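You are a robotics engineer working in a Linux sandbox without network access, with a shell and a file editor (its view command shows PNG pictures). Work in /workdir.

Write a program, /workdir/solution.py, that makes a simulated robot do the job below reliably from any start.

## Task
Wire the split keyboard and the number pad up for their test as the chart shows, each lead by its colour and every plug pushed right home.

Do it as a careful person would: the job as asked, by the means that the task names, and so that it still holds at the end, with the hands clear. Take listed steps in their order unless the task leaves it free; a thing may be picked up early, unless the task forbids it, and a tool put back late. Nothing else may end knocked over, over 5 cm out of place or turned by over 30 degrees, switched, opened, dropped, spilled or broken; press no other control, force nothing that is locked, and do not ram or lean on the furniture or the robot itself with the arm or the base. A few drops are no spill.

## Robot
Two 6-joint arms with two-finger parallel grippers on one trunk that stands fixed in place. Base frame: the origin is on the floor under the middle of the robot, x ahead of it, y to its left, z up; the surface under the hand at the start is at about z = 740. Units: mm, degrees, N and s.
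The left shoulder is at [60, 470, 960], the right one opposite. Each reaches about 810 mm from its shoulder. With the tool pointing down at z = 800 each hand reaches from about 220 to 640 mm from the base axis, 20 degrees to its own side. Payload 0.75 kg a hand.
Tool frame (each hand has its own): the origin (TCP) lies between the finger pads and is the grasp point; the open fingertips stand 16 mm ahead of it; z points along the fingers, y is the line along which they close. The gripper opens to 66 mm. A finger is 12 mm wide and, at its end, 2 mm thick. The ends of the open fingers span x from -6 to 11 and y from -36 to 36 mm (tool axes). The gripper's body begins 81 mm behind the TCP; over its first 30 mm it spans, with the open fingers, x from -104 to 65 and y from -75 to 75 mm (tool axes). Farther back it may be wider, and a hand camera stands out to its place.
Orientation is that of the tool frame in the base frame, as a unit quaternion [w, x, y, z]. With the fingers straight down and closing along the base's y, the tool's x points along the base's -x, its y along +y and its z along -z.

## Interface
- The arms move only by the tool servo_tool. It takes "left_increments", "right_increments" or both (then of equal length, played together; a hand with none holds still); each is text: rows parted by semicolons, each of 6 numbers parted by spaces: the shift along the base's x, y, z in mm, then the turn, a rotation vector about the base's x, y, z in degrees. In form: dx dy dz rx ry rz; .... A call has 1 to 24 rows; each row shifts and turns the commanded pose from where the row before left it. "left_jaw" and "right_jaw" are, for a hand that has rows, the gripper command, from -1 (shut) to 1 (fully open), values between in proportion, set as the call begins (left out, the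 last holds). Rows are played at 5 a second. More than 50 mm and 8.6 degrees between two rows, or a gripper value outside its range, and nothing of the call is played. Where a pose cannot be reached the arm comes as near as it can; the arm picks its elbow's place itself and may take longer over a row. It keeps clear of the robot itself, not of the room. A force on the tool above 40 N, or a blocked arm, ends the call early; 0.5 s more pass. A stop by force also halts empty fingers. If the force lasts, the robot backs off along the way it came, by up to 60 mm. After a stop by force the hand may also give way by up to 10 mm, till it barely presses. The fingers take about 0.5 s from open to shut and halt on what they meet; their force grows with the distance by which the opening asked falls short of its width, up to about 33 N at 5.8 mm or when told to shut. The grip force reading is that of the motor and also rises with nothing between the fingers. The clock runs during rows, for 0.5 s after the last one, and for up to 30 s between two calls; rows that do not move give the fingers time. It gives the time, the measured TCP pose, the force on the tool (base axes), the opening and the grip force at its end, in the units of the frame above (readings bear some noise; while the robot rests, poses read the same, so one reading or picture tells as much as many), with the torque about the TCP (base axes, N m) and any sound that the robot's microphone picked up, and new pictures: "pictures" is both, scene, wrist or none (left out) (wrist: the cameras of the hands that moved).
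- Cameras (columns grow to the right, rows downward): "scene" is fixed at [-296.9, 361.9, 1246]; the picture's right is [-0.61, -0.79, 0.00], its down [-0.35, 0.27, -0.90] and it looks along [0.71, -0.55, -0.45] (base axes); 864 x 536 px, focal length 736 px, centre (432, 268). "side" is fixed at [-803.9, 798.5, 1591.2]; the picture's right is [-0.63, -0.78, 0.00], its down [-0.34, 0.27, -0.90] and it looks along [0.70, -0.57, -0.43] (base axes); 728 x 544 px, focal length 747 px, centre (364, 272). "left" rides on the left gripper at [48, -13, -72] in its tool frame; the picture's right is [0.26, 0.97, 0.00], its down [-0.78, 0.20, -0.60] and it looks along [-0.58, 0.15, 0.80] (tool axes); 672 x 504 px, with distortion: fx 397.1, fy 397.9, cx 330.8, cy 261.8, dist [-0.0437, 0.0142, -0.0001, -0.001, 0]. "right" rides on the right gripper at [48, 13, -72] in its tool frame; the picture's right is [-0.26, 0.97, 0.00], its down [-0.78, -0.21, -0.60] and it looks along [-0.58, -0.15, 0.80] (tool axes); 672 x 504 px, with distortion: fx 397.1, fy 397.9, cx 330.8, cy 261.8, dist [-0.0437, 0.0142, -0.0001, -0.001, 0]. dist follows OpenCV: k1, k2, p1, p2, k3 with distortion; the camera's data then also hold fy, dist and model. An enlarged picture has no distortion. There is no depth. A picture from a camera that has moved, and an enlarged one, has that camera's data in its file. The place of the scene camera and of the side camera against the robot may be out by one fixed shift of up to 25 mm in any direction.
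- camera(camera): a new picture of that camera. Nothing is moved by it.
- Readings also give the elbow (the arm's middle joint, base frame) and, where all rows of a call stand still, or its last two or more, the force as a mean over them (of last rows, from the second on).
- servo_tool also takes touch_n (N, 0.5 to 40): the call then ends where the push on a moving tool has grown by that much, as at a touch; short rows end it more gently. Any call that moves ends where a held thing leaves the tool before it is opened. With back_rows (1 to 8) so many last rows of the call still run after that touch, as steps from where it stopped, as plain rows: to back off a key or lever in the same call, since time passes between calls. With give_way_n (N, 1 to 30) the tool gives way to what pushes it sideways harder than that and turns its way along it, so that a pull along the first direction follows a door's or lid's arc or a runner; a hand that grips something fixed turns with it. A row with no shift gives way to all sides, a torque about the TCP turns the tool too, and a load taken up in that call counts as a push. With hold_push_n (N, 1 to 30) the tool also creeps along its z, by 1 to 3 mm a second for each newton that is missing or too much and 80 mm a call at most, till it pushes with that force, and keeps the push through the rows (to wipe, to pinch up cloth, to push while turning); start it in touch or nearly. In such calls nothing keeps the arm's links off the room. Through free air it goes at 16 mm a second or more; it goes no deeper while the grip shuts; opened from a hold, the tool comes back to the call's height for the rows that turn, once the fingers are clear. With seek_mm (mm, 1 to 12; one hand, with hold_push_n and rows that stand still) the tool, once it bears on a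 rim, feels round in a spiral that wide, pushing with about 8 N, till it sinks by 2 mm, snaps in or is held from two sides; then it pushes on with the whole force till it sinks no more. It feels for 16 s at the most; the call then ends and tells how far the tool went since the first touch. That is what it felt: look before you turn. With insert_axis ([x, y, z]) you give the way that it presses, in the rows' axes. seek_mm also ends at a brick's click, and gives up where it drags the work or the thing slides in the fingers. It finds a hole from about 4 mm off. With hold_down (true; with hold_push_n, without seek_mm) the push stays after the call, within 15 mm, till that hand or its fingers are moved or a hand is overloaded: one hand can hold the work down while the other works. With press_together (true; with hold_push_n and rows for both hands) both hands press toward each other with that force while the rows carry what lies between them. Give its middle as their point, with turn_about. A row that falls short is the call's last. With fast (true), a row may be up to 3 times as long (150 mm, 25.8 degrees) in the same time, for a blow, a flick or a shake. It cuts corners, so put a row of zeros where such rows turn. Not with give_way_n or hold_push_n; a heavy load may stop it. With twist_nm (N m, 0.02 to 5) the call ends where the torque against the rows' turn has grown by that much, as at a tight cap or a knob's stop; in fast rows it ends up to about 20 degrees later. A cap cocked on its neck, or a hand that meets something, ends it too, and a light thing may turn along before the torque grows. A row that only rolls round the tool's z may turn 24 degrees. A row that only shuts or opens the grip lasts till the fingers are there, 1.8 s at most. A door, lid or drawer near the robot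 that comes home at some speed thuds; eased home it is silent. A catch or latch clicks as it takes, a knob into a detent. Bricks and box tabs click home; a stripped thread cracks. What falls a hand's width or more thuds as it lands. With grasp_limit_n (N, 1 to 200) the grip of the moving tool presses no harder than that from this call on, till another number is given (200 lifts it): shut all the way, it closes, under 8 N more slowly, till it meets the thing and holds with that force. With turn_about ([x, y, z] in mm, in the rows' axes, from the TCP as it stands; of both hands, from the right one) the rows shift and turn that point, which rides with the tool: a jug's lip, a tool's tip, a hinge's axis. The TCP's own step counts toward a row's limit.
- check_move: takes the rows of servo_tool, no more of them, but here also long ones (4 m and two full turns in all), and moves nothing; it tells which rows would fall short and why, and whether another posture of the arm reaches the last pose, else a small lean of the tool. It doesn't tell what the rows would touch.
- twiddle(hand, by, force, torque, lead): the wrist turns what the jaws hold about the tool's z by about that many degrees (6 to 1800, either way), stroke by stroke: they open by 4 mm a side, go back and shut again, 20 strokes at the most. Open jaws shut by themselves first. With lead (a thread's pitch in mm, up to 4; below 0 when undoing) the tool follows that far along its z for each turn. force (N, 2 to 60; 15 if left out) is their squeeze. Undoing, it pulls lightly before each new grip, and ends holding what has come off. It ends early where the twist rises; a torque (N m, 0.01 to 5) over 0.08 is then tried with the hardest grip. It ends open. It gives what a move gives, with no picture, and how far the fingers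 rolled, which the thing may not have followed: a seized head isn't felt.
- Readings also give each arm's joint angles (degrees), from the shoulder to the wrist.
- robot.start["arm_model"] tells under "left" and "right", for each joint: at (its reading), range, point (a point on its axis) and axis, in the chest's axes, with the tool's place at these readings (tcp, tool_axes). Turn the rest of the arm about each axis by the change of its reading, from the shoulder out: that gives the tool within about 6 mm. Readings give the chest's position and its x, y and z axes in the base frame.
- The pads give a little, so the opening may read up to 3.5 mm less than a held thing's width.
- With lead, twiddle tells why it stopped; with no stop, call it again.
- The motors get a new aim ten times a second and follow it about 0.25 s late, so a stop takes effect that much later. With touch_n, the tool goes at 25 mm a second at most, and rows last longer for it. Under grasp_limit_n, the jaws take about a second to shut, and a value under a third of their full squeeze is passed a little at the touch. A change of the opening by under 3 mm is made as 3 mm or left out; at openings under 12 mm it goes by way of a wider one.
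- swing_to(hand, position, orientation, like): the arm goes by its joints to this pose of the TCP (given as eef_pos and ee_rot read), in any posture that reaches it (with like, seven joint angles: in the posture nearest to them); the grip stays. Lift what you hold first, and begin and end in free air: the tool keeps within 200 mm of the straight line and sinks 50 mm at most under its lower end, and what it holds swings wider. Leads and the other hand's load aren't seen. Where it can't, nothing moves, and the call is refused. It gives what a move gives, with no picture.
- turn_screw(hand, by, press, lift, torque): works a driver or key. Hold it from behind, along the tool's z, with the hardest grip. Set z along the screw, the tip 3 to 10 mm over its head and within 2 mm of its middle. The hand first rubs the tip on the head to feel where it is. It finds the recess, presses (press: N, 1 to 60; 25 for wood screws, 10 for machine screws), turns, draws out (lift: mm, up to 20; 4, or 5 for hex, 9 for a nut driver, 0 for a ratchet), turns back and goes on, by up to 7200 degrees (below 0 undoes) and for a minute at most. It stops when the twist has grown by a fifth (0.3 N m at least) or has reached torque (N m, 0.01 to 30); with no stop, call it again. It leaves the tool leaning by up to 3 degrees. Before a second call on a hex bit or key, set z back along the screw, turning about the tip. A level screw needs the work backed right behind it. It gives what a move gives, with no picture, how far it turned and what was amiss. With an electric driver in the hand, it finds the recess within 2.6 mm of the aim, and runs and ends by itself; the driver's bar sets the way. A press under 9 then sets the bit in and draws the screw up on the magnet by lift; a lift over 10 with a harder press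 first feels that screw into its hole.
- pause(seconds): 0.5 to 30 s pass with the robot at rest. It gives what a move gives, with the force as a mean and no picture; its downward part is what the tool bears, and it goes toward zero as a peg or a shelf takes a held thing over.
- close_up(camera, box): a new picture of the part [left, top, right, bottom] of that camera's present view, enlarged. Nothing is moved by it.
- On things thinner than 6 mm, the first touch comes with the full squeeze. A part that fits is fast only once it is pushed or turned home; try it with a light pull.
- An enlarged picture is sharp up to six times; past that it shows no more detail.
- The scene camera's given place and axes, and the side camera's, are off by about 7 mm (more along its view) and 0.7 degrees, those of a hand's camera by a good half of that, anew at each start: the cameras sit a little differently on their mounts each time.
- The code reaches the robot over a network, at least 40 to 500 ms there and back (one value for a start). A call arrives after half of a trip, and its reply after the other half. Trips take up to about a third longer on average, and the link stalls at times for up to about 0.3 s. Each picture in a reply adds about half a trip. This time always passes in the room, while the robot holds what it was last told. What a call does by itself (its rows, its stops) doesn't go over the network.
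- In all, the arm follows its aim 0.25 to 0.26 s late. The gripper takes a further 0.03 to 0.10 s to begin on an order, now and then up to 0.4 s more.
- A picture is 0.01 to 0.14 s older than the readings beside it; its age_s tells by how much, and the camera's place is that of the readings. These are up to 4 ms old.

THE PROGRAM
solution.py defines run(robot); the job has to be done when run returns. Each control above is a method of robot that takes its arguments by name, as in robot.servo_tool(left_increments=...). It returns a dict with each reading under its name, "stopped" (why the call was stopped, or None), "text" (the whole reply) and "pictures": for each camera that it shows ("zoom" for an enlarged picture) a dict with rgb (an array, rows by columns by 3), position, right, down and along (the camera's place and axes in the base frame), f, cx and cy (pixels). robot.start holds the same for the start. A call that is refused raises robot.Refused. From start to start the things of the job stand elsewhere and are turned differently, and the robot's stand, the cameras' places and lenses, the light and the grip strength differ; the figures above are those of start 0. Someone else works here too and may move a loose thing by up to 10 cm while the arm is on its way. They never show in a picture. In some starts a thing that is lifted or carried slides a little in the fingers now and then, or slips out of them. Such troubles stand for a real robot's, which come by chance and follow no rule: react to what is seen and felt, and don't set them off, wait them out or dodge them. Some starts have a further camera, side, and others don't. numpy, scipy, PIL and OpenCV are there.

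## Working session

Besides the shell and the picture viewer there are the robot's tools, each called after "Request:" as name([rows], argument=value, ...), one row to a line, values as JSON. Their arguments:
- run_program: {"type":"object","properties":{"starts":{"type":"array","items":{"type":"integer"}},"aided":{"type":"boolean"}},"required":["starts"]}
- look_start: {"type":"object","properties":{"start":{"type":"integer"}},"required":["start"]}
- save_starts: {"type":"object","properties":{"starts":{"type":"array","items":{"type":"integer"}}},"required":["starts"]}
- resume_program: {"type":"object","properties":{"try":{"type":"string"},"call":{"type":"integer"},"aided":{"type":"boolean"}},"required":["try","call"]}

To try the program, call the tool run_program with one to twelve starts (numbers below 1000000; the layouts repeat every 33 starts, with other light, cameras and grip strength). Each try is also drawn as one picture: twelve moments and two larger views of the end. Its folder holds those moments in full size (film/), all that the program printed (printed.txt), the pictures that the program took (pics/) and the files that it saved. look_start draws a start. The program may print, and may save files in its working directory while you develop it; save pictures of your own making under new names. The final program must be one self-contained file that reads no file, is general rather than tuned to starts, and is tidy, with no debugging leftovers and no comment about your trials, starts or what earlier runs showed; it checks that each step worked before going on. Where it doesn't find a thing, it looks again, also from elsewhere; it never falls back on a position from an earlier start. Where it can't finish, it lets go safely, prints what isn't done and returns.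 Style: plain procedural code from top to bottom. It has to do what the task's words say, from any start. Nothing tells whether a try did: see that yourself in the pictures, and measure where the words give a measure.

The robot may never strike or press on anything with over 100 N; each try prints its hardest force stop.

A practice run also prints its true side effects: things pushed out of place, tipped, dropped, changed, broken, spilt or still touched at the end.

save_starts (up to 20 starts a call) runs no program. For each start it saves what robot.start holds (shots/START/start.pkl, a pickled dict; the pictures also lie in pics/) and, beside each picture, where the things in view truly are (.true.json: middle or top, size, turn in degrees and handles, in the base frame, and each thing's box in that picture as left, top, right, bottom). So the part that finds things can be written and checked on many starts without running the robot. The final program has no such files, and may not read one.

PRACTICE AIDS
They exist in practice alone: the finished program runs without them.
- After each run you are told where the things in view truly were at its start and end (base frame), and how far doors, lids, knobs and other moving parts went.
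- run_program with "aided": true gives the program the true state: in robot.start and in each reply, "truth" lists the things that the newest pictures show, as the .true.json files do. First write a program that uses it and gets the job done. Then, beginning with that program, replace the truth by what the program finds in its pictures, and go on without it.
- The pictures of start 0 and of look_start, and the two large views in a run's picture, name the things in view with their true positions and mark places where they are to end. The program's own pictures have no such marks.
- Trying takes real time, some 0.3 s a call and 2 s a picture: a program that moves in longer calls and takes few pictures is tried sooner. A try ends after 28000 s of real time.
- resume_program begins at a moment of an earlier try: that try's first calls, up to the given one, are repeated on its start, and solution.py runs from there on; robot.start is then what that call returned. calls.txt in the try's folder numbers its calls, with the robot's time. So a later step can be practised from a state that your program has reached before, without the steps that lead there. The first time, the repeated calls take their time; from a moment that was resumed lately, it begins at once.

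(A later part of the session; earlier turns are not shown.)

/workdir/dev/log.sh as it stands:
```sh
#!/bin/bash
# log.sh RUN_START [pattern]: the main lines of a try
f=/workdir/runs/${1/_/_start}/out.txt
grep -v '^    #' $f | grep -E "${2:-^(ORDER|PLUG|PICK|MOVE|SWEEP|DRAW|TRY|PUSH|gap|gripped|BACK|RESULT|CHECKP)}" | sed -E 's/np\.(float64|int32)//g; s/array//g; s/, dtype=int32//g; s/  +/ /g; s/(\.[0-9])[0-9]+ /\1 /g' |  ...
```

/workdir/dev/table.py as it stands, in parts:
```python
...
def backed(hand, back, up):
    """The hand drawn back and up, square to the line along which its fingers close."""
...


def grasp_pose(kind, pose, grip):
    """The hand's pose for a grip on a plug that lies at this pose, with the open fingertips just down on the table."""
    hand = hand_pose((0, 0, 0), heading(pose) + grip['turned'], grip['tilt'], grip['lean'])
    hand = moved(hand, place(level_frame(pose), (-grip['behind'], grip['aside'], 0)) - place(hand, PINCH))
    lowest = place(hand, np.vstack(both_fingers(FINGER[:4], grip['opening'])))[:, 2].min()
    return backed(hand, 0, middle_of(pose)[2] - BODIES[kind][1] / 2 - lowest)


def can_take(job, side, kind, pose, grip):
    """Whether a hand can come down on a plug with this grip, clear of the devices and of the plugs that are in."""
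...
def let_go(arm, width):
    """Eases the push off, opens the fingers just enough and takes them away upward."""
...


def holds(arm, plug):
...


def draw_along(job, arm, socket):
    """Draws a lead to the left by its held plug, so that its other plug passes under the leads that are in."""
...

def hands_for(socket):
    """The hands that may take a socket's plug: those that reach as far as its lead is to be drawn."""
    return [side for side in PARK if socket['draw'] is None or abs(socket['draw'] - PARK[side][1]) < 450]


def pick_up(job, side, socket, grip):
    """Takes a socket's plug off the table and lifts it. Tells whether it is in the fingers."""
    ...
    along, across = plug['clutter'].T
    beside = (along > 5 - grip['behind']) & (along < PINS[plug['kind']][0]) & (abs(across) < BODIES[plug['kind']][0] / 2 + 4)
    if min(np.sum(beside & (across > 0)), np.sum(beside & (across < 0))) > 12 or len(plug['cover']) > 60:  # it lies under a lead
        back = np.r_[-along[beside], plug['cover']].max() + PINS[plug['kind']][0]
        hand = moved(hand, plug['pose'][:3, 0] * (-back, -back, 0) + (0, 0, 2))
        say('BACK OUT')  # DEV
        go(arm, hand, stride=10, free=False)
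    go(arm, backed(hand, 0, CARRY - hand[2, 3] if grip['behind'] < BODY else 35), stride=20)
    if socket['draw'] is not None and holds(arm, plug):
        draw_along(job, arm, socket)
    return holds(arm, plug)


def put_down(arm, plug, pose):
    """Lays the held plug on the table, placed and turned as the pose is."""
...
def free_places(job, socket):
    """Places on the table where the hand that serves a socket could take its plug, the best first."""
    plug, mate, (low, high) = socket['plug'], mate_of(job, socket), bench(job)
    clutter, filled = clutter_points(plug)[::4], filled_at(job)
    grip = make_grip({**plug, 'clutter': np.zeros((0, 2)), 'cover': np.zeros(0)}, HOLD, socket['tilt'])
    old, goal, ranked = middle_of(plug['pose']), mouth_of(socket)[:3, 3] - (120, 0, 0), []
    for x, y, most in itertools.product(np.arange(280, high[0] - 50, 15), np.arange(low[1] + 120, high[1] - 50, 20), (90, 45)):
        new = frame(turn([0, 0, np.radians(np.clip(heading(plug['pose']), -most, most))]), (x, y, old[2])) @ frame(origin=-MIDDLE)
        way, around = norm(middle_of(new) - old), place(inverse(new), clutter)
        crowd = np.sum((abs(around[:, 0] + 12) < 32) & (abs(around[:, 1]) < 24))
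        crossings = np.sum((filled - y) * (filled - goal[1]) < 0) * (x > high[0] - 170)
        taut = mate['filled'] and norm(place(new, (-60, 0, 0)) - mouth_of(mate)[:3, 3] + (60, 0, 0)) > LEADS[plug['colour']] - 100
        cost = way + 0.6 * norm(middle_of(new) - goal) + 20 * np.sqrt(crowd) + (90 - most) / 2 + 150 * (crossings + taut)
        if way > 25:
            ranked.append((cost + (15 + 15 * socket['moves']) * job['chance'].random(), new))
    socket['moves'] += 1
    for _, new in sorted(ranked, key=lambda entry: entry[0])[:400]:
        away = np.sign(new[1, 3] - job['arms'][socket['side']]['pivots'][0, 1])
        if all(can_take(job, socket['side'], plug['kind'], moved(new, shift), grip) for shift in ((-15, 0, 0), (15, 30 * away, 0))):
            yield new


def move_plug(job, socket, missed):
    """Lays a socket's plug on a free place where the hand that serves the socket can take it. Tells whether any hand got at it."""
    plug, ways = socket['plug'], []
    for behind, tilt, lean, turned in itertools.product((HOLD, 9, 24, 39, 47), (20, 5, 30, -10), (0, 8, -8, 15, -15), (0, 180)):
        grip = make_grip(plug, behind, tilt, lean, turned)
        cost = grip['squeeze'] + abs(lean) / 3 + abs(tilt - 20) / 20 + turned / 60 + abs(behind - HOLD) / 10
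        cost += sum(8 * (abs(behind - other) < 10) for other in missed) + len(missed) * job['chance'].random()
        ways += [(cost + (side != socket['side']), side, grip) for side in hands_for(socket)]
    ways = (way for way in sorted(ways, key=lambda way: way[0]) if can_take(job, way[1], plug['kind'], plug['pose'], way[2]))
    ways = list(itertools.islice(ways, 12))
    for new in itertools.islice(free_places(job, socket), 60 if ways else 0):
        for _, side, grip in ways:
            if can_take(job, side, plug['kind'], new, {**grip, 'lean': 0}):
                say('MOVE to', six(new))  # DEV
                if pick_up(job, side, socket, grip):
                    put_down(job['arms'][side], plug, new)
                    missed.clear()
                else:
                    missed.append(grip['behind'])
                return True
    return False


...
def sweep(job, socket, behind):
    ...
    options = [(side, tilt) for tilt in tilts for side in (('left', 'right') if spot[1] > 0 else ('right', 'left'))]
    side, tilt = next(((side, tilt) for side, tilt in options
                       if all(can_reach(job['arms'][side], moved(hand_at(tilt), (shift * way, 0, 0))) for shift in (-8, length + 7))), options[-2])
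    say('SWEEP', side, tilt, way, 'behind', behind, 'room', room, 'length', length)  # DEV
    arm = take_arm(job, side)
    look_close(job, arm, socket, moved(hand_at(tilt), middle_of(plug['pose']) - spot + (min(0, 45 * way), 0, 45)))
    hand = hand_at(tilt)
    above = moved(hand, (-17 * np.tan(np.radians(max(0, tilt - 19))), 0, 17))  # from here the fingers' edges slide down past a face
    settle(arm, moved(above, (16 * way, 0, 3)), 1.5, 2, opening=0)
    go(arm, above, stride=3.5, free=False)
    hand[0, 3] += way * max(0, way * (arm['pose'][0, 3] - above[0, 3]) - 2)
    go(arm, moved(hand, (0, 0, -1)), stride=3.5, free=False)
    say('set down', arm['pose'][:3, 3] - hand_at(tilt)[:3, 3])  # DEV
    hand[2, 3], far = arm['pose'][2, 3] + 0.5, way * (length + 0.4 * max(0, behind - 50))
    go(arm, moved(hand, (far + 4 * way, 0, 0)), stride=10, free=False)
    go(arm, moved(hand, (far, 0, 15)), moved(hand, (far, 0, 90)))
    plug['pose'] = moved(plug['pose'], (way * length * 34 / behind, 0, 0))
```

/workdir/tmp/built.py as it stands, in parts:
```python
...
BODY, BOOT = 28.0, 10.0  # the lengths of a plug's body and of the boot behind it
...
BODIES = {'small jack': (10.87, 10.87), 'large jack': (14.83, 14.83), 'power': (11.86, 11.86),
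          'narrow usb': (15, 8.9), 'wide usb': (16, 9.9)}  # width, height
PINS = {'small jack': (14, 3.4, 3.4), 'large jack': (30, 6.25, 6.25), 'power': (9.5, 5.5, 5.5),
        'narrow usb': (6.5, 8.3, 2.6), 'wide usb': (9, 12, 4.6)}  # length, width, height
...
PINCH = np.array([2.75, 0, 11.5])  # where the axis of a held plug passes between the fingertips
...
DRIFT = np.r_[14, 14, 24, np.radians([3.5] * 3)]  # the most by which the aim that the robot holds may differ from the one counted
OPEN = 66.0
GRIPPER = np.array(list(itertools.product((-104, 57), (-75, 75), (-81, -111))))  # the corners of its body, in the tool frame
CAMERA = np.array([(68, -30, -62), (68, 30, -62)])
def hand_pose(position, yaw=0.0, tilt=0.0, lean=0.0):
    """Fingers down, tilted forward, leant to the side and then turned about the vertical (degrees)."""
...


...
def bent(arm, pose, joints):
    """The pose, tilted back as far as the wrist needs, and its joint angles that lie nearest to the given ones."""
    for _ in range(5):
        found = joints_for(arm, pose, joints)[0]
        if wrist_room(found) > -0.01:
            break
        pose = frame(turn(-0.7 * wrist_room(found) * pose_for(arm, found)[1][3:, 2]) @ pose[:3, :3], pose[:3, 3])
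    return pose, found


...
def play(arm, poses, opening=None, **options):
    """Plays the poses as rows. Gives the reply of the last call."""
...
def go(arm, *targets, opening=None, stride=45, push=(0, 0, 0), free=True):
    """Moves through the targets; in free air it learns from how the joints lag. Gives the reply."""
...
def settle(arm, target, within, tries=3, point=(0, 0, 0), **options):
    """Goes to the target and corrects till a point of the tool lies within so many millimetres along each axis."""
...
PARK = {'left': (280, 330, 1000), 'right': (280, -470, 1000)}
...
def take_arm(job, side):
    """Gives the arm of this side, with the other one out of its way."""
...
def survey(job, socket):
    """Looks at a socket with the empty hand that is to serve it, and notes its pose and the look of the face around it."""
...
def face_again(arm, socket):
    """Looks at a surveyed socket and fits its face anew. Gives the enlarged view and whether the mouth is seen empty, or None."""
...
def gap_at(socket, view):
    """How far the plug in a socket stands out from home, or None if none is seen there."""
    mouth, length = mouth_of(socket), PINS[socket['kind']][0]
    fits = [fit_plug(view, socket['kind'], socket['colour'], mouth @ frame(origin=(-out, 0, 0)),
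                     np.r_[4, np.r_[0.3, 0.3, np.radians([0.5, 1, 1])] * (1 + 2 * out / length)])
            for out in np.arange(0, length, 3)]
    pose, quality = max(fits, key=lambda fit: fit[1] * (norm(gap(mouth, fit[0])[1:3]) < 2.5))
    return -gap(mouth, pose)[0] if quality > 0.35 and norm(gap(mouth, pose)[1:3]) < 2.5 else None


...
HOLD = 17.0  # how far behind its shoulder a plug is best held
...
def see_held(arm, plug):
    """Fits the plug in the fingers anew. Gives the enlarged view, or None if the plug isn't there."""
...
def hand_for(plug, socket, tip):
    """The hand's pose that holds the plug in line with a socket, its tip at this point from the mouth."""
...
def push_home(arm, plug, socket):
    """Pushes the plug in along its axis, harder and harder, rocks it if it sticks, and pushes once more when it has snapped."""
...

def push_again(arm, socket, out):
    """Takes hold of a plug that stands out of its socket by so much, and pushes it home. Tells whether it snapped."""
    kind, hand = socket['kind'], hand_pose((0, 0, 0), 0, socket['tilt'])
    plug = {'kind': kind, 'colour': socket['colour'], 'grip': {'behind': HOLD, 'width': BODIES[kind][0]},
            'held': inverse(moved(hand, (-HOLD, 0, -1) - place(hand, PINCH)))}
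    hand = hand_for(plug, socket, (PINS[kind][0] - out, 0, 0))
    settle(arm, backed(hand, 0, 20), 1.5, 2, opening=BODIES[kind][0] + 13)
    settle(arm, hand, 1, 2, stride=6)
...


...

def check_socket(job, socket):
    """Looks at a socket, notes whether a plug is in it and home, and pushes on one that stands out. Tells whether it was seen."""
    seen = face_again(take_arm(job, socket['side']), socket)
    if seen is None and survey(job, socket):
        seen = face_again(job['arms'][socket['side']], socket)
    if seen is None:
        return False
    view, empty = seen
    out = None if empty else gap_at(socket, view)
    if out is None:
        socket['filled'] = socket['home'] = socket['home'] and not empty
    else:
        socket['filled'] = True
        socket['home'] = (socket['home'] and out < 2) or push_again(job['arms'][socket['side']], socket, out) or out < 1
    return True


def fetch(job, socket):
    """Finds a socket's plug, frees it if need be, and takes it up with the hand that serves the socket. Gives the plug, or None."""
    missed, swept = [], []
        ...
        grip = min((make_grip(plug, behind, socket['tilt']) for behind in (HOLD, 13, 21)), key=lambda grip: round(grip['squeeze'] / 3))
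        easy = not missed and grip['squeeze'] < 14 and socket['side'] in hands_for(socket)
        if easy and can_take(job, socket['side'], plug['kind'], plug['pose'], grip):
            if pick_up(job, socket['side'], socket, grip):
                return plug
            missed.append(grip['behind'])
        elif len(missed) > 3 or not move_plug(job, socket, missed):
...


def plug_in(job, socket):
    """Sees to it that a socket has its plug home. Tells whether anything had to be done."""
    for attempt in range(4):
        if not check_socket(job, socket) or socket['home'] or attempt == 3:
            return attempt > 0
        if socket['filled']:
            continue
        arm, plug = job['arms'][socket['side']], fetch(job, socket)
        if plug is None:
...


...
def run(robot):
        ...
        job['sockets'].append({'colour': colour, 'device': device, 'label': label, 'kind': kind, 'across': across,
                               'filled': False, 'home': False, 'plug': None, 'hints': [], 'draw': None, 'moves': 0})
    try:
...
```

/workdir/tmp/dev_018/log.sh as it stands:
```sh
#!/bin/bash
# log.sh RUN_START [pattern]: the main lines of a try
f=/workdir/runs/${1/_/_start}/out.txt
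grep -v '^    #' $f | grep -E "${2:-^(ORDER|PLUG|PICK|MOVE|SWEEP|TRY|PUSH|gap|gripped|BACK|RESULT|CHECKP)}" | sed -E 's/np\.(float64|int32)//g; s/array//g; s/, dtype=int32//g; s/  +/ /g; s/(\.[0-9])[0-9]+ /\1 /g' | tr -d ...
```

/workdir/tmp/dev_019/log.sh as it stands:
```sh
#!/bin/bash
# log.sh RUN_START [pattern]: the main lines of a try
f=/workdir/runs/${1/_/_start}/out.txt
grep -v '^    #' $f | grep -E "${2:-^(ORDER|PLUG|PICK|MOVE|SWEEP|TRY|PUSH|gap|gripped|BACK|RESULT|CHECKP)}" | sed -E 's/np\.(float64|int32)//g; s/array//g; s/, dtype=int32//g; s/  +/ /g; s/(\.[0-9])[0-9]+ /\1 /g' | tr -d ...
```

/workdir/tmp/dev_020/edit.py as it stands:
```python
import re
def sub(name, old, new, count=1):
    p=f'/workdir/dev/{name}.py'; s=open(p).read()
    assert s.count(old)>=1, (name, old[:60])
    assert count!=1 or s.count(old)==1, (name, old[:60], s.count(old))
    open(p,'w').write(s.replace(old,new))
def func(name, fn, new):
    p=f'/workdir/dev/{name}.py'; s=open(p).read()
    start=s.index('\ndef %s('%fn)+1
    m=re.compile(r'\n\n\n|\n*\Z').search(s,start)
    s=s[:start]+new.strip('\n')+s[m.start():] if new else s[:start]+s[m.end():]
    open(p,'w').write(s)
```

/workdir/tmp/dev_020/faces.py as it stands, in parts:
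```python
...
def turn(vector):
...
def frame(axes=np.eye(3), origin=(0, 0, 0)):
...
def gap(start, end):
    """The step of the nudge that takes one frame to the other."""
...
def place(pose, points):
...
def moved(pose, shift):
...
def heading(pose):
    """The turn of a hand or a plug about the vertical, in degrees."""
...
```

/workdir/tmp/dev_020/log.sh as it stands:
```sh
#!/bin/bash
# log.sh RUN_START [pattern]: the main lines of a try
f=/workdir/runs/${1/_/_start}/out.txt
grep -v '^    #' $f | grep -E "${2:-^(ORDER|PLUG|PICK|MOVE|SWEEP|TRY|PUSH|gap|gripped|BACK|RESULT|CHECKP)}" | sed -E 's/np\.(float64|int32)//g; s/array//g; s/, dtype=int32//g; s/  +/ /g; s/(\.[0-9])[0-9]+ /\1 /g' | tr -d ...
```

View /workdir/tmp/m.png

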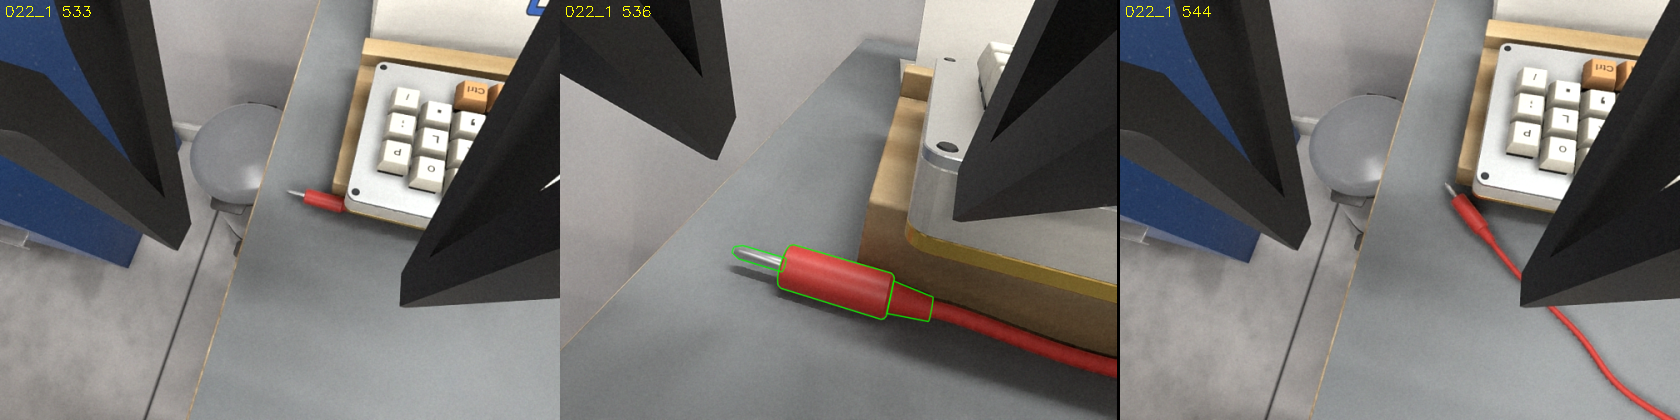

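```bash
cd /workdir; rm -rf tmp/dev_022; mkdir tmp/dev_022; cp dev/{faces,plugs,fingers,motion,devices,table,job}.py tmp/dev_022/; cd dev; python - <<'E'
from edit import *
# reach
sub('motion', "OPEN = 66.0\n", "REACH = 603.0  # how far the wrist can go from the shoulder\nOPEN = 66.0\n")
sub('motion', '''    """The pose, tilted back as far as the wrist needs, and its joint angles that lie nearest to the given ones."""
''', '''    """The pose, drawn in as far as the elbow needs and tilted back as far as the wrist needs, and its joint angles nearest to these."""
    out = place(pose @ inverse(arm['tool']), arm['pivots'][4]) - arm['pivots'][1]
    pose = moved(pose, min(0, np.sqrt(REACH ** 2 - out[2] ** 2) / norm(out[:2]) - 1) * out * (1, 1, 0))
''')
# grip follows the plug's attitude
sub('table', '''    hand = hand_pose((0, 0, 0), heading(pose) + grip['turned'], grip['tilt'], grip['lean'])
''', '''    askew = np.degrees(np.arcsin(pose[2, :2])) * (1, 'usb' in kind) * (grip['behind'] < BODY)  # its cord may hold it tipped or rolled
    pitch, roll = np.clip(askew, -18, 18) * (abs(askew) > 6) * np.cos(np.radians(grip['turned']))
    hand = hand_pose((0, 0, 0), heading(pose) + grip['turned'], grip['tilt'] + pitch, grip['lean'] + roll)
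''')
# draw
func('table', 'hands_for', '''def can_draw(socket):
    """Whether the hand that serves a socket reaches as far as its lead is still to be drawn."""
    return socket['draw'] is None or abs(socket['draw'] - PARK[socket['side']][1]) < 450
''')
sub('table', '''    if socket['draw'] is not None and holds(arm, plug):
        draw_along(job, arm, socket)
    return holds(arm, plug)
''', '''    return holds(arm, plug)
''')
sub('table', "for side in hands_for(socket)]", "for side in PARK if can_draw(socket) or side != socket['side']]")
sub('table', '''                if pick_up(job, side, socket, grip):
                    put_down(''', '''                if pick_up(job, side, socket, grip):
                    if not can_draw(socket):
                        draw_along(job, job['arms'][side], socket)
                    put_down(''')
sub('job', '''        easy = not missed and grip['squeeze'] < 14 and socket['side'] in hands_for(socket)
        if easy and can_take(job, socket['side'], plug['kind'], plug['pose'], grip):
            if pick_up(job, socket['side'], socket, grip):
                return plug
''', '''        if not missed and grip['squeeze'] < 14 and can_draw(socket) and can_take(job, socket['side'], plug['kind'], plug['pose'], grip):
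            if pick_up(job, socket['side'], socket, grip):
                if socket['draw'] is not None:
                    draw_along(job, job['arms'][socket['side']], socket)
                return plug
''')
sub('table', '''    for x, y, most in itertools.product(np.arange(280, high[0] - 50, 15), np.arange(low[1] + 120, high[1] - 50, 20), (90, 45)):
''', '''    limits = (90, 45) if can_draw(socket) else (20,)  # to its heading; a plug that is brought back along its cord has to be turned round
    for x, y, most in itertools.product(np.arange(280, high[0] - 50, 15), np.arange(low[1] + 120, high[1] - 50, 20), limits):
''')
sub('table', '''    for _, new in sorted(ranked, key=lambda entry: entry[0])[:400]:
        away = np.sign(new[1, 3] - job['arms'][socket['side']]['pivots'][0, 1])
        if all(can_take(job, socket['side'], plug['kind'], moved(new, shift), grip) for shift in ((-15, 0, 0), (15, 30 * away, 0))):
            yield new
''', '''    ranked.sort(key=lambda entry: entry[0])
    for swings, count in (((-25, 25, 0), 60), ((0,), 400)):  # its cord may swing a plug round when it is let go
        for _, new in ranked[:count]:
            away = np.sign(new[1, 3] - job['arms'][socket['side']]['pivots'][0, 1])
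            if all(can_take(job, socket['side'], plug['kind'], moved(new, shift) @ frame(turn([0, 0, np.radians(swing)])), grip)
                   for swing in swings for shift in ((-15, 0, 0), (15, 30 * away, 0))):
                yield new
''')
# sweep approach
sub('table', '''    settle(arm, moved(above, (16 * way, 0, 3)), 1.5, 2, opening=0)
''', '''    go(arm, moved(above, (40 * way, arm['pose'][1, 3] - above[1, 3], 35)), moved(above, (40 * way, 0, 35)), opening=0)
    settle(arm, moved(above, (16 * way, 0, 3)), 1.5, 2)
''')
# gap
sub('devices', '''    return -gap(mouth, pose)[0] if quality > 0.35 and norm(gap(mouth, pose)[1:3]) < 2.5 else None''',
'''    shoulder, eye = (place(inverse(mouth), each[:3, 3]) for each in (pose, view['pose']))
    return shoulder[2] * eye[0] / eye[2] - shoulder[0] if quality > 0.35 and norm(shoulder[1:]) < 2.5 else None''')
sub('devices', '"""How far the plug in a socket stands out from home, or None if none is seen there."""', '"""How far the plug in a socket stands out, where the line of sight to it meets the socket\'s height, or None if none is seen."""')
func('job', 'check_socket', '''def check_socket(job, socket):
    """Looks at a socket and notes whether a plug is in it, how far that stands out and whether it is home. Tells whether it was seen.

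    A plug is home if it was pushed home and has not come out since by more than the socket's 'limit'.
    """
    seen = face_again(take_arm(job, socket['side']), socket)
    if seen is None and survey(job, socket):
        seen = face_again(job['arms'][socket['side']], socket)
    if seen is None:
        return False
    view, empty = seen
    out = None if empty else gap_at(socket, view)
    say('OUT', out, socket['limit'])  # DEV
    if out is None:
        socket['filled'] = socket['home'] = socket['home'] and not empty
    else:
        socket.update(filled=True, out=out, home=socket['home'] and out < socket['limit'], limit=min(socket['limit'], out + 0.9))
    return True
''')
sub('job', '''        if socket['filled']:
            continue
''', '''        socket['limit'] = 1.2
        if socket['filled']:
            socket['home'] = push_again(job['arms'][socket['side']], socket)
            continue
''')
sub('job', '''    for attempt in range(4):
        if not check_socket(job, socket) or socket['home'] or attempt == 3:''', '''    for attempt in range(5):
        if not check_socket(job, socket) or socket['home'] or attempt == 4:''')
sub('job', "'filled': False, 'home': False, 'plug'", "'filled': False, 'home': False, 'limit': 0, 'plug'")
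func('job', 'push_again', '''def push_again(arm, socket):
    """Takes hold of a plug that stands out of its socket and pushes it home. Tells whether it got hold of it."""
    kind, hand = socket['kind'], hand_pose((0, 0, 0), 0, socket['tilt'])
    plug = {'kind': kind, 'colour': socket['colour'], 'grip': {'behind': HOLD, 'width': BODIES[kind][0]},
            'held': inverse(moved(hand, (-HOLD, 0, -1) - place(hand, PINCH)))}
    hand = hand_for(plug, socket, (PINS[kind][0] - socket['out'], 0, 0))
    settle(arm, backed(hand, 0, 20), 1.5, 2, opening=BODIES[kind][0] + 13)
    settle(arm, hand, 1, 2, stride=6)
    play(arm, [arm['aim']] * 4, 0)
    arm['snapped'], held = False, see_held(arm, plug) is not None
    if held:
        push_home(arm, plug, socket)
    say('PUSH AGAIN', socket['out'], held, arm['snapped'])  # DEV
    let_go(arm, BODIES[kind][0])
    return held
''')
E
cd ..; python dev/build.py; grep -n 'def gap' -A4 dev/faces.py; grep -n "hands_for" dev/*.py; sed -i "s/|gap|/|OUT|/" dev/log.sh
```

```text
1533 lines
36:def gap(start, end):
37-    """The step of the nudge that takes one frame to the other."""
38-    change = inverse(start) @ end
39-    return np.r_[change[:3, 3], turn_vector(change[:3, :3])]
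40-
```

Request:
run_program(starts=[30,32,26,4,11,21,6,12], aided=true)

```text
start 30: the program ran to its end; ended at 1349 s after 755 calls; force stops 0; side effects: none; picture: runs/023_start30/film.png
truly, at the start (base frame, mm): red test lead middle [361.0, 13.0, 743.0]; red small jack plug middle [405.0, 160.0, 745.0], turned -17.0 degrees; red small jack plug middle [318.0, -135.0, 745.0], turned 164.0 degrees; blue test lead middle [216.0, 21.0, 742.0]; blue narrow usb plug middle [230.0, 261.0, 744.0], turned -3.0 degrees; blue wide usb plug middle [203.0, -220.0, 745.0], turned 177.0 degrees; yellow test lead middle [275.0, 119.0, 743.0]; yellow narrow usb plug middle [267.0, 284.0, 744.0], turned 3.0 degrees; yellow wide usb plug middle [283.0, -47.0, 745.0], turned -177.0 degrees; white test lead middle [364.0, -386.0, 743.0]; white large jack plug middle [326.0, -223.0, 747.0], turned 13.0 degrees; white large jack plug middle [403.0, -548.0, 747.0], turned -167.0 degrees; black test lead middle [249.0, -294.0, 743.0]; black power plug middle [240.0, -117.0, 746.0], turned 3.0 degrees; black power plug middle [259.0, -470.0, 746.0], turned -177.0 degrees; left keyboard half middle [453.0, 74.0, 786.0], turned 84.0 degrees
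truly, at the end (base frame, mm): red test lead middle [317.0, 147.0, 764.0]; red small jack plug middle [391.0, 193.0, 778.0], turned -90.0 degrees; red small jack plug middle [409.0, 108.0, 780.0], turned 90.0 degrees; blue test lead middle [293.0, -87.0, 758.0]; blue narrow usb plug middle [405.0, 38.0, 780.0], turned -90.0 degrees; blue wide usb plug middle [405.0, -206.0, 780.0], turned -90.0 degrees; yellow test lead middle [318.0, -115.0, 763.0]; yellow narrow usb plug middle [405.0, -65.0, 780.0], turned -90.0 degrees; yellow wide usb plug middle [405.0, -158.0, 780.0], turned -90.0 degrees; white test lead middle [332.0, -318.0, 762.0]; white large jack plug middle [416.0, -254.0, 780.0], turned -90.0 degrees; white large jack plug middle [416.0, -397.0, 780.0], turned -86.0 degrees; black test lead middle [323.0, -402.0, 767.0]; black power plug middle [406.0, -302.0, 781.0], turned -89.0 degrees; black power plug middle [405.0, -497.0, 780.0], turned -90.0 degrees; right keyboard half middle [455.0, 227.0, 785.0], turned 90.0 degrees

start 32: the program ran to its end; ended at 1053 s after 855 calls; force stops 0; side effects: none; picture: runs/023_start32/film.png
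truly, at the start (base frame, mm): red test lead middle [384.0, 127.0, 744.0]; red small jack plug middle [406.0, 271.0, 745.0], turned 11.0 degrees; red small jack plug middle [353.0, -17.0, 745.0], turned -177.0 degrees; blue test lead middle [272.0, 54.0, 742.0]; blue narrow usb plug middle [256.0, 294.0, 744.0], turned 4.0 degrees; blue wide usb plug middle [289.0, -187.0, 745.0], turned -176.0 degrees; yellow test lead middle [379.0, 118.0, 743.0]; yellow narrow usb plug middle [363.0, 283.0, 744.0], turned -1.0 degrees; yellow wide usb plug middle [394.0, -48.0, 745.0], turned 177.0 degrees; white test lead middle [419.0, -382.0, 743.0]; white large jack plug middle [425.0, -215.0, 747.0], turned -2.0 degrees; white large jack plug middle [415.0, -549.0, 747.0], turned 178.0 degrees; black test lead middle [244.0, -293.0, 743.0]; black power plug middle [246.0, -116.0, 746.0], turned 0.0 degrees; number pad middle [499.0, -62.0, 785.0], turned 94.0 degrees; left keyboard half middle [499.0, 76.0, 785.0], turned 88.0 degrees
truly, at the end (base frame, mm): red test lead middle [366.0, 160.0, 770.0]; red small jack plug middle [459.0, 189.0, 780.0], turned -91.0 degrees; red small jack plug middle [441.0, 111.0, 778.0], turned 83.0 degrees; blue test lead middle [334.0, -85.0, 757.0]; blue narrow usb plug middle [438.0, 41.0, 778.0], turned -90.0 degrees; blue wide usb plug middle [455.0, -206.0, 780.0], turned -90.0 degrees; yellow test lead middle [364.0, -117.0, 761.0]; yellow narrow usb plug middle [437.0, -72.0, 778.0], turned -92.0 degrees; yellow wide usb plug middle [455.0, -158.0, 780.0], turned -90.0 degrees; white test lead middle [389.0, -319.0, 789.0]; white large jack plug middle [466.0, -254.0, 780.0], turned -90.0 degrees; white large jack plug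 middle [466.0, -397.0, 780.0], turned 93.0 degrees; black test lead middle [373.0, -405.0, 769.0]; black power plug middle [456.0, -302.0, 780.0], turned -90.0 degrees; black power plug middle [455.0, -497.0, 780.0], turned -90.0 degrees; right keyboard half middle [523.0, 223.0, 786.0], turned 90.0 degrees

start 26: the program ran to its end; ended at 1184 s after 824 calls; force stops 0; side effects: none; picture: runs/023_start26/film.png
truly, at the start (base frame, mm): red test lead middle [383.0, 111.0, 743.0]; red small jack plug middle [422.0, 260.0, 745.0], turned -15.0 degrees; red small jack plug middle [345.0, -38.0, 745.0], turned 166.0 degrees; blue test lead middle [324.0, -86.0, 742.0]; blue narrow usb plug middle [381.0, 147.0, 744.0], turned -22.0 degrees; blue wide usb plug middle [288.0, -325.0, 745.0], turned 172.0 degrees; yellow test lead middle [330.0, 64.0, 743.0]; yellow narrow usb plug middle [355.0, 227.0, 744.0], turned -12.0 degrees; yellow wide usb plug middle [304.0, -100.0, 745.0], turned 171.0 degrees; white test lead middle [393.0, -307.0, 743.0]; white large jack plug middle [376.0, -140.0, 747.0], turned 6.0 degrees; white large jack plug middle [413.0, -472.0, 747.0], turned -174.0 degrees; black test lead middle [387.0, -415.0, 744.0]; black power plug middle [426.0, -242.0, 746.0], turned -13.0 degrees; black power plug middle [347.0, -587.0, 746.0], turned 167.0 degrees; left keyboard half middle [522.0, 75.0, 786.0], turned 90.0 degrees
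truly, at the end (base frame, mm): red test lead middle [399.0, 153.0, 765.0]; red small jack plug middle [459.0, 187.0, 780.0], turned -90.0 degrees; red small jack plug middle [459.0, 110.0, 780.0], turned 90.0 degrees; blue test lead middle [353.0, -60.0, 759.0]; blue narrow usb plug middle [455.0, 40.0, 780.0], turned -91.0 degrees; blue wide usb plug middle [455.0, -206.0, 780.0], turned -90.0 degrees; yellow test lead middle [369.0, -115.0, 762.0]; yellow narrow usb plug middle [455.0, -65.0, 780.0], turned -90.0 degrees; yellow wide usb plug middle [455.0, -158.0, 780.0], turned -90.0 degrees; white test lead middle [386.0, -337.0, 762.0]; white large jack plug middle [466.0, -254.0, 780.0], turned -90.0 degrees; white large jack plug middle [466.0, -397.0, 780.0], turned 90.0 degrees; black test lead middle [377.0, -410.0, 767.0]; black power plug middle [456.0, -302.0, 780.0], turned -90.0 degrees; black power plug middle [455.0, -497.0, 780.0], turned -89.0 degrees; right keyboard half middle [523.0, 222.0, 786.0], turned 90.0 degrees

start 4: the program ran to its end; ended at 1814 s after 1223 calls; force stops 11, the hardest at 47 N; side effects: none; picture: runs/023_start4/film.png
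truly, at the start (base frame, mm): red test lead middle [461.0, 57.0, 743.0]; red small jack plug middle [488.0, 209.0, 745.0], turned -10.0 degrees; red small jack plug middle [436.0, -95.0, 745.0], turned 170.0 degrees; blue test lead middle [410.0, -132.0, 742.0]; blue narrow usb plug middle [354.0, 102.0, 744.0], turned 15.0 degrees; blue wide usb plug middle [453.0, -369.0, 745.0], turned -172.0 degrees; yellow test lead middle [345.0, 57.0, 743.0]; yellow narrow usb plug middle [308.0, 218.0, 744.0], turned 13.0 degrees; yellow wide usb plug middle [381.0, -105.0, 745.0], turned -167.0 degrees; white test lead middle [472.0, -407.0, 743.0]; white large jack plug middle [477.0, -240.0, 747.0], turned 2.0 degrees; white large jack plug middle [466.0, -574.0, 747.0], turned 178.0 degrees; black test lead middle [485.0, -306.0, 744.0]; black power plug middle [489.0, -130.0, 746.0], turned -4.0 degrees; black power plug middle [507.0, -479.0, 746.0], turned -167.0 degrees; left keyboard half middle [569.0, 19.0, 786.0], turned 93.0 degrees
truly, at the end (base frame, mm): red test lead middle [424.0, 88.0, 767.0]; red small jack plug middle [508.0, 128.0, 780.0], turned -87.0 degrees; red small jack plug middle [509.0, 55.0, 780.0], turned -88.0 degrees; blue test lead middle [440.0, -44.0, 754.0]; blue narrow usb plug middle [505.0, -14.0, 780.0], turned -91.0 degrees; blue wide usb plug middle [439.0, -232.0, 748.0], turned 35.0 degrees; yellow test lead middle [418.0, -166.0, 765.0]; yellow narrow usb plug middle [505.0, -115.0, 780.0], turned -90.0 degrees; yellow wide usb plug middle [506.0, -208.0, 780.0], turned -90.0 degrees; white test lead middle [442.0, -372.0, 775.0]; white large jack plug middle [516.0, -304.0, 780.0], turned -90.0 degrees; white large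 jack plug middle [516.0, -447.0, 780.0], turned 91.0 degrees; black test lead middle [451.0, -441.0, 774.0]; black power plug middle [505.0, -546.0, 780.0], turned -94.0 degrees; black power plug middle [505.0, -353.0, 780.0], turned -86.0 degrees; right keyboard half middle [569.0, 167.0, 786.0], turned 94.0 degrees
Not done: the blue lead is not in the KEYS socket of the tester.

start 11: the program ran to its end; ended at 849 s after 682 calls; force stops 0; side effects: none; picture: runs/023_start11/film.png
truly, at the start (base frame, mm): red test lead middle [477.0, 30.0, 743.0]; red small jack plug middle [508.0, 181.0, 745.0], turned -12.0 degrees; red small jack plug middle [447.0, -121.0, 745.0], turned 169.0 degrees; blue test lead middle [402.0, -5.0, 742.0]; blue narrow usb plug middle [467.0, 226.0, 744.0], turned -15.0 degrees; blue wide usb plug middle [341.0, -237.0, 745.0], turned 173.0 degrees; yellow test lead middle [345.0, 31.0, 743.0]; yellow narrow usb plug middle [315.0, 193.0, 744.0], turned 11.0 degrees; yellow wide usb plug middle [376.0, -133.0, 745.0], turned -168.0 degrees; white test lead middle [454.0, -400.0, 743.0]; white large jack plug middle [463.0, -233.0, 747.0], turned -3.0 degrees; white large jack plug middle [448.0, -566.0, 747.0], turned 177.0 degrees; black test lead middle [365.0, -438.0, 743.0]; black power plug middle [388.0, -262.0, 746.0], turned -7.0 degrees; black power plug middle [345.0, -613.0, 746.0], turned 173.0 degrees; left keyboard half middle [572.0, 25.0, 786.0], turned 90.0 degrees
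truly, at the end (base frame, mm): red test lead middle [424.0, 98.0, 777.0]; red small jack plug middle [509.0, 135.0, 780.0], turned 90.0 degrees; red small jack plug middle [509.0, 60.0, 780.0], turned 90.0 degrees; blue test lead middle [393.0, -133.0, 758.0]; blue narrow usb plug middle [505.0, -10.0, 780.0], turned -90.0 degrees; blue wide usb plug middle [505.0, -256.0, 780.0], turned -90.0 degrees; yellow test lead middle [418.0, -169.0, 764.0]; yellow narrow usb plug middle [505.0, -121.0, 780.0], turned -90.0 degrees; yellow wide usb plug middle [505.0, -208.0, 780.0], turned -90.0 degrees; white test lead middle [434.0, -366.0, 760.0]; white large jack plug middle [516.0, -304.0, 780.0], turned -90.0 degrees; white large jack plug middle [516.0, -447.0, 780.0], turned -91.0 degrees; black test lead middle [423.0, -452.0, 767.0]; black power plug middle [505.0, -352.0, 780.0], turned -89.0 degrees; black power plug middle [505.0, -547.0, 780.0], turned -91.0 degrees; right keyboard half middle [573.0, 170.0, 786.0], turned 90.0 degrees

start 21: the program ran to its end; ended at 987 s after 664 calls; force stops 1, the hardest at 40 N; side effects: none; picture: runs/023_start21/film.png
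truly, at the start (base frame, mm): red test lead middle [426.0, 59.0, 743.0]; red small jack plug middle [401.0, 211.0, 745.0], turned 10.0 degrees; red small jack plug middle [453.0, -93.0, 745.0], turned -170.0 degrees; blue test lead middle [293.0, -134.0, 742.0]; blue narrow usb plug middle [304.0, 105.0, 744.0], turned -2.0 degrees; blue wide usb plug middle [284.0, -376.0, 745.0], turned 178.0 degrees; yellow test lead middle [324.0, 54.0, 743.0]; yellow narrow usb plug middle [324.0, 220.0, 744.0], turned -4.0 degrees; yellow wide usb plug middle [306.0, -111.0, 745.0], turned 164.0 degrees; white test lead middle [422.0, -342.0, 743.0]; white large jack plug middle [407.0, -175.0, 747.0], turned 5.0 degrees; white large jack plug middle [438.0, -508.0, 747.0], turned -175.0 degrees; black test lead middle [332.0, -267.0, 743.0]; black power plug middle [372.0, -95.0, 746.0], turned -13.0 degrees; black power plug middle [294.0, -440.0, 746.0], turned 167.0 degrees; left keyboard half middle [514.0, 74.0, 786.0], turned 85.0 degrees
truly, at the end (base frame, mm): red test lead middle [375.0, 150.0, 770.0]; red small jack plug middle [459.0, 190.0, 780.0], turned -90.0 degrees; red small jack plug middle [459.0, 107.0, 780.0], turned 90.0 degrees; blue test lead middle [356.0, -56.0, 760.0]; blue narrow usb plug middle [455.0, 38.0, 780.0], turned -90.0 degrees; blue wide usb plug middle [455.0, -206.0, 780.0], turned -90.0 degrees; yellow test lead middle [368.0, -118.0, 762.0]; yellow narrow usb plug middle [455.0, -74.0, 780.0], turned -90.0 degrees; yellow wide usb plug middle [455.0, -158.0, 780.0], turned -90.0 degrees; white test lead middle [382.0, -317.0, 761.0]; white large jack plug middle [466.0, -254.0, 780.0], turned -90.0 degrees; white large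 jack plug middle [466.0, -397.0, 780.0], turned -90.0 degrees; black test lead middle [373.0, -401.0, 766.0]; black power plug middle [455.0, -302.0, 781.0], turned -89.0 degrees; black power plug middle [456.0, -497.0, 780.0], turned -90.0 degrees; right keyboard half middle [523.0, 225.0, 786.0], turned 90.0 degrees

start 6: the program ran to its end; ended at 1585 s after 1007 calls; force stops 0; side effects: none; picture: runs/023_start6/film.png
truly, at the start (base frame, mm): red test lead middle [492.0, 69.0, 743.0]; red small jack plug middle [487.0, 222.0, 745.0], turned 2.0 degrees; red small jack plug middle [498.0, -85.0, 745.0], turned -178.0 degrees; blue test lead middle [323.0, -60.0, 742.0]; blue narrow usb plug middle [298.0, 179.0, 744.0], turned 6.0 degrees; blue wide usb plug middle [348.0, -300.0, 745.0], turned -174.0 degrees; yellow test lead middle [412.0, 114.0, 743.0]; yellow narrow usb plug middle [402.0, 279.0, 744.0], turned 3.0 degrees; yellow wide usb plug middle [421.0, -53.0, 745.0], turned -177.0 degrees; white test lead middle [455.0, -310.0, 745.0]; white large jack plug middle [430.0, -146.0, 747.0], turned -1.0 degrees; white large jack plug middle [468.0, -475.0, 747.0], turned 171.0 degrees; black test lead middle [420.0, -374.0, 743.0]; black power plug middle [481.0, -208.0, 746.0], turned -20.0 degrees; black power plug middle [377.0, -544.0, 746.0], turned 169.0 degrees; left keyboard half middle [555.0, 73.0, 786.0], turned 95.0 degrees
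truly, at the end (base frame, mm): red test lead middle [417.0, 140.0, 769.0]; red small jack plug middle [491.0, 186.0, 778.0], turned 90.0 degrees; red small jack plug middle [509.0, 110.0, 780.0], turned -89.0 degrees; blue test lead middle [342.0, -8.0, 750.0]; blue narrow usb plug middle [505.0, 40.0, 780.0], turned -90.0 degrees; blue wide usb plug middle [349.0, -185.0, 748.0], turned -177.0 degrees; yellow test lead middle [418.0, -117.0, 764.0]; yellow narrow usb plug middle [505.0, -72.0, 780.0], turned -90.0 degrees; yellow wide usb plug middle [505.0, -158.0, 780.0], turned -90.0 degrees; white test lead middle [426.0, -320.0, 774.0]; white large jack plug middle [516.0, -254.0, 780.0], turned 90.0 degrees; white large jack plug middle [516.0, -397.0, 780.0], turned 90.0 degrees; black test lead middle [423.0, -405.0, 765.0]; black power plug middle [505.0, -303.0, 780.0], turned -87.0 degrees; black power plug middle [506.0, -497.0, 780.0], turned -90.0 degrees; right keyboard half middle [554.0, 222.0, 785.0], turned 91.0 degrees
Not done: the blue lead is not in the KEYS socket of the tester.

start 12: the program ran to its end; ended at 1177 s after 960 calls; force stops 0; side effects: none; picture: runs/023_start12/film.png
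truly, at the start (base frame, mm): red test lead middle [411.0, 101.0, 744.0]; red small jack plug middle [392.0, 254.0, 745.0], turned 4.0 degrees; red small jack plug middle [429.0, -52.0, 745.0], turned -176.0 degrees; blue test lead middle [295.0, -89.0, 742.0]; blue narrow usb plug middle [302.0, 151.0, 744.0], turned -2.0 degrees; blue wide usb plug middle [288.0, -331.0, 745.0], turned 178.0 degrees; yellow test lead middle [397.0, 104.0, 743.0]; yellow narrow usb plug middle [455.0, 259.0, 744.0], turned -21.0 degrees; yellow wide usb plug middle [338.0, -52.0, 745.0], turned 159.0 degrees; white test lead middle [420.0, -388.0, 743.0]; white large jack plug middle [397.0, -223.0, 747.0], turned 8.0 degrees; white large jack plug middle [446.0, -553.0, 747.0], turned -172.0 degrees; black test lead middle [392.0, -304.0, 743.0]; black power plug middle [365.0, -130.0, 746.0], turned 9.0 degrees; black power plug middle [420.0, -479.0, 746.0], turned -171.0 degrees; left keyboard half middle [500.0, 77.0, 785.0], turned 86.0 degrees
truly, at the end (base frame, mm): red test lead middle [358.0, 156.0, 765.0]; red small jack plug middle [441.0, 193.0, 778.0], turned -90.0 degrees; red small jack plug middle [441.0, 112.0, 778.0], turned 89.0 degrees; blue test lead middle [323.0, 13.0, 749.0]; blue narrow usb plug middle [437.0, 43.0, 778.0], turned -91.0 degrees; blue wide usb plug middle [304.0, -188.0, 748.0], turned 116.0 degrees; yellow test lead middle [368.0, -112.0, 762.0]; yellow narrow usb plug middle [455.0, -65.0, 780.0], turned -90.0 degrees; yellow wide usb plug middle [455.0, -158.0, 780.0], turned -90.0 degrees; white test lead middle [390.0, -317.0, 763.0]; white large jack plug middle [466.0, -254.0, 780.0], turned -90.0 degrees; white large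 jack plug middle [466.0, -397.0, 780.0], turned -90.0 degrees; black test lead middle [382.0, -391.0, 764.0]; black power plug middle [456.0, -302.0, 780.0], turned -90.0 degrees; black power plug middle [456.0, -497.0, 780.0], turned -90.0 degrees; right keyboard half middle [505.0, 228.0, 785.0], turned 90.0 degrees
Not done: the blue lead is not in the KEYS socket of the tester.
```

```bash
cd /workdir; for s in 4 6 12; do echo == $s; dev/log.sh 023_$s '^(PLUG|PICK|MOVE|SWEEP|DRAW|PUSH|gripped.*False|BACK|CHECKP|TRY|held)' 110 | awk '/^CHECKP/{p=($3=="blue")} p' | head -60; done
```

```text
== 4
CHECKPOINT 670 blue left half
PLUG blue narrow usb [352.4 112.0 742.7 -1.4 1.4 102.28] left half room 165.57
MOVE to [398.1 8.4 743.2 0. 0. 20. ]
PICK left {17.0, 20.0, 0.0, 0.0, 15.0, 28.0, 0.0, 0.0}
DRAW [352.6 99.9 827.2 ] [353.5 235.2 830.33] 243.88
PLUG blue narrow usb [390.4 14.8 747.8 9.7 1.7 24.03] left half room 139.26
PICK right {17.0, 30.0, 0.0, 0.0, 15.0, 28.0, 0.0, 0.0}
gripped 15.8 False [-14.8 0.2 17.6 3.4 30.2 -0.87]
PLUG blue narrow usb [390.1 15.1 747.8 5.3 -0.0 24.47] left half room 139.49
MOVE to [367.7 -50.5 747.5 0. 0. 24.55]
PICK right {17.0, 20.0, 0.0, 0.0, 15.0, 28.0, 0.0, 0.0}
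PLUG blue narrow usb [363.1 -47.3 748.6 11.6 -1.3 26.93] left half room 166.22
PICK right {17.0, 30.0, 0.0, 0.0, 15.0, 28.0, 0.0, 0.0}
gripped 0.0 False [-0.6 -3. 28.3 -0.4 34.6 -0.19]
PLUG blue narrow usb [357.8 -38.7 748.7 11.5 -0.1 35.51] left half room 170.46
MOVE to [411.3 31.8 747.9 0. 0. 35.97]
PICK right {17.0, 20.0, 0.0, 0.0, 15.0, 28.0, 0.0, 0.0}
PLUG blue narrow usb [357.6 -38.9 748.1 7.8 -0.4 35.55] left half room 170.68
MOVE to [426.3 11.8 747.4 0. 0. 35.79]
PICK right {39.0, 20.0, 0.0, 0.0, 5.5, 15.0, -1.8, 5.2}
PLUG blue narrow usb [420.7 12.6 745.6 -5.4 -1.1 36.51] left half room 107.41
PICK right {17.0, 30.0, 0.0, 0.0, 15.0, 27.0, -0.5, 1.5}
held [-8.9 -0.0 23.3 0.2 33.3 -0.19] 0.95
held [-8.7 0.0 23.1 0.3 33.3 0.01] 0.96
held [-8.7 0.0 23.1 0.3 33.5 -0.01] 0.96
TRY narrow usb left half right 30 home True [ 6.9 -0.3 1.27]
CHECKPOINT 804 blue tester
CHECKPOINT 995 blue left half
held [-15.7 0.3 17.4 0.3 30.1 1.21] 0.97
PUSH AGAIN -0.4 True False
CHECKPOINT 1018 blue tester
CHECKPOINT 1090 blue left half
CHECKPOINT 1093 blue tester
CHECKPOINT 1165 blue left half
CHECKPOINT 1168 blue tester
== 6
CHECKPOINT 518 blue left half
PLUG blue narrow usb [300.1 191.8 745.1 0.9 -0.4 94.94] left half room 205.06
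PICK left {17.0, 30.0, 0.0, 0.0, 15.0, 28.0, 0.0, 0.0}
DRAW [297.9 174.9 825.51] [298.6 281.3 826.14] 289.39
held [-11.3 0.1 22.5 1.9 29.6 -0.7 ] 0.92
held [-11.5 0.4 22.8 1.9 29.0 -0.12] 0.94
held [-11.4 0.3 22.6 1.9 29.0 -0.19] 0.92
TRY narrow usb left half left 30 home False [ 0.1 -0.3 0.32]
held [-11.5 0.2 22.0 0.9 27.6 -0.06] 0.93
held [-11.5 0.2 22.1 0.8 27.6 -0.08] 0.93
TRY narrow usb left half left 30 home True [7.1 2.1 0.61]
CHECKPOINT 610 blue tester
CHECKPOINT 785 blue left half
CHECKPOINT 789 blue tester
CHECKPOINT 878 blue left half
CHECKPOINT 882 blue tester
CHECKPOINT 951 blue left half
CHECKPOINT 955 blue tester
== 12
CHECKPOINT 506 blue left half
PLUG blue narrow usb [299.4 163.9 744.7 0.5 0.4 89.42] left half room 144.79
PICK left {17.0, 20.0, 0.0, 0.0, 15.0, 28.0, 0.0, 0.0}
DRAW [296.9 149.8 825.64] [296.6 284.0 827.76] 291.47
held [-13.6 0.3 19.5 3.1 20.1 -0.35] 0.84
held [-13.5 0.4 19.5 3.3 20.1 0.09] 0.96
held [-13.5 0.4 19.5 3.0 20.1 -0.07] 0.96
TRY narrow usb left half left 20 home True [ 9.3 -0.5 0.88]
CHECKPOINT 548 blue tester
CHECKPOINT 748 blue left half
CHECKPOINT 752 blue tester
CHECKPOINT 818 blue left half
CHECKPOINT 822 blue tester
CHECKPOINT 907 blue left half
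CHECKPOINT 911 blue tester
```

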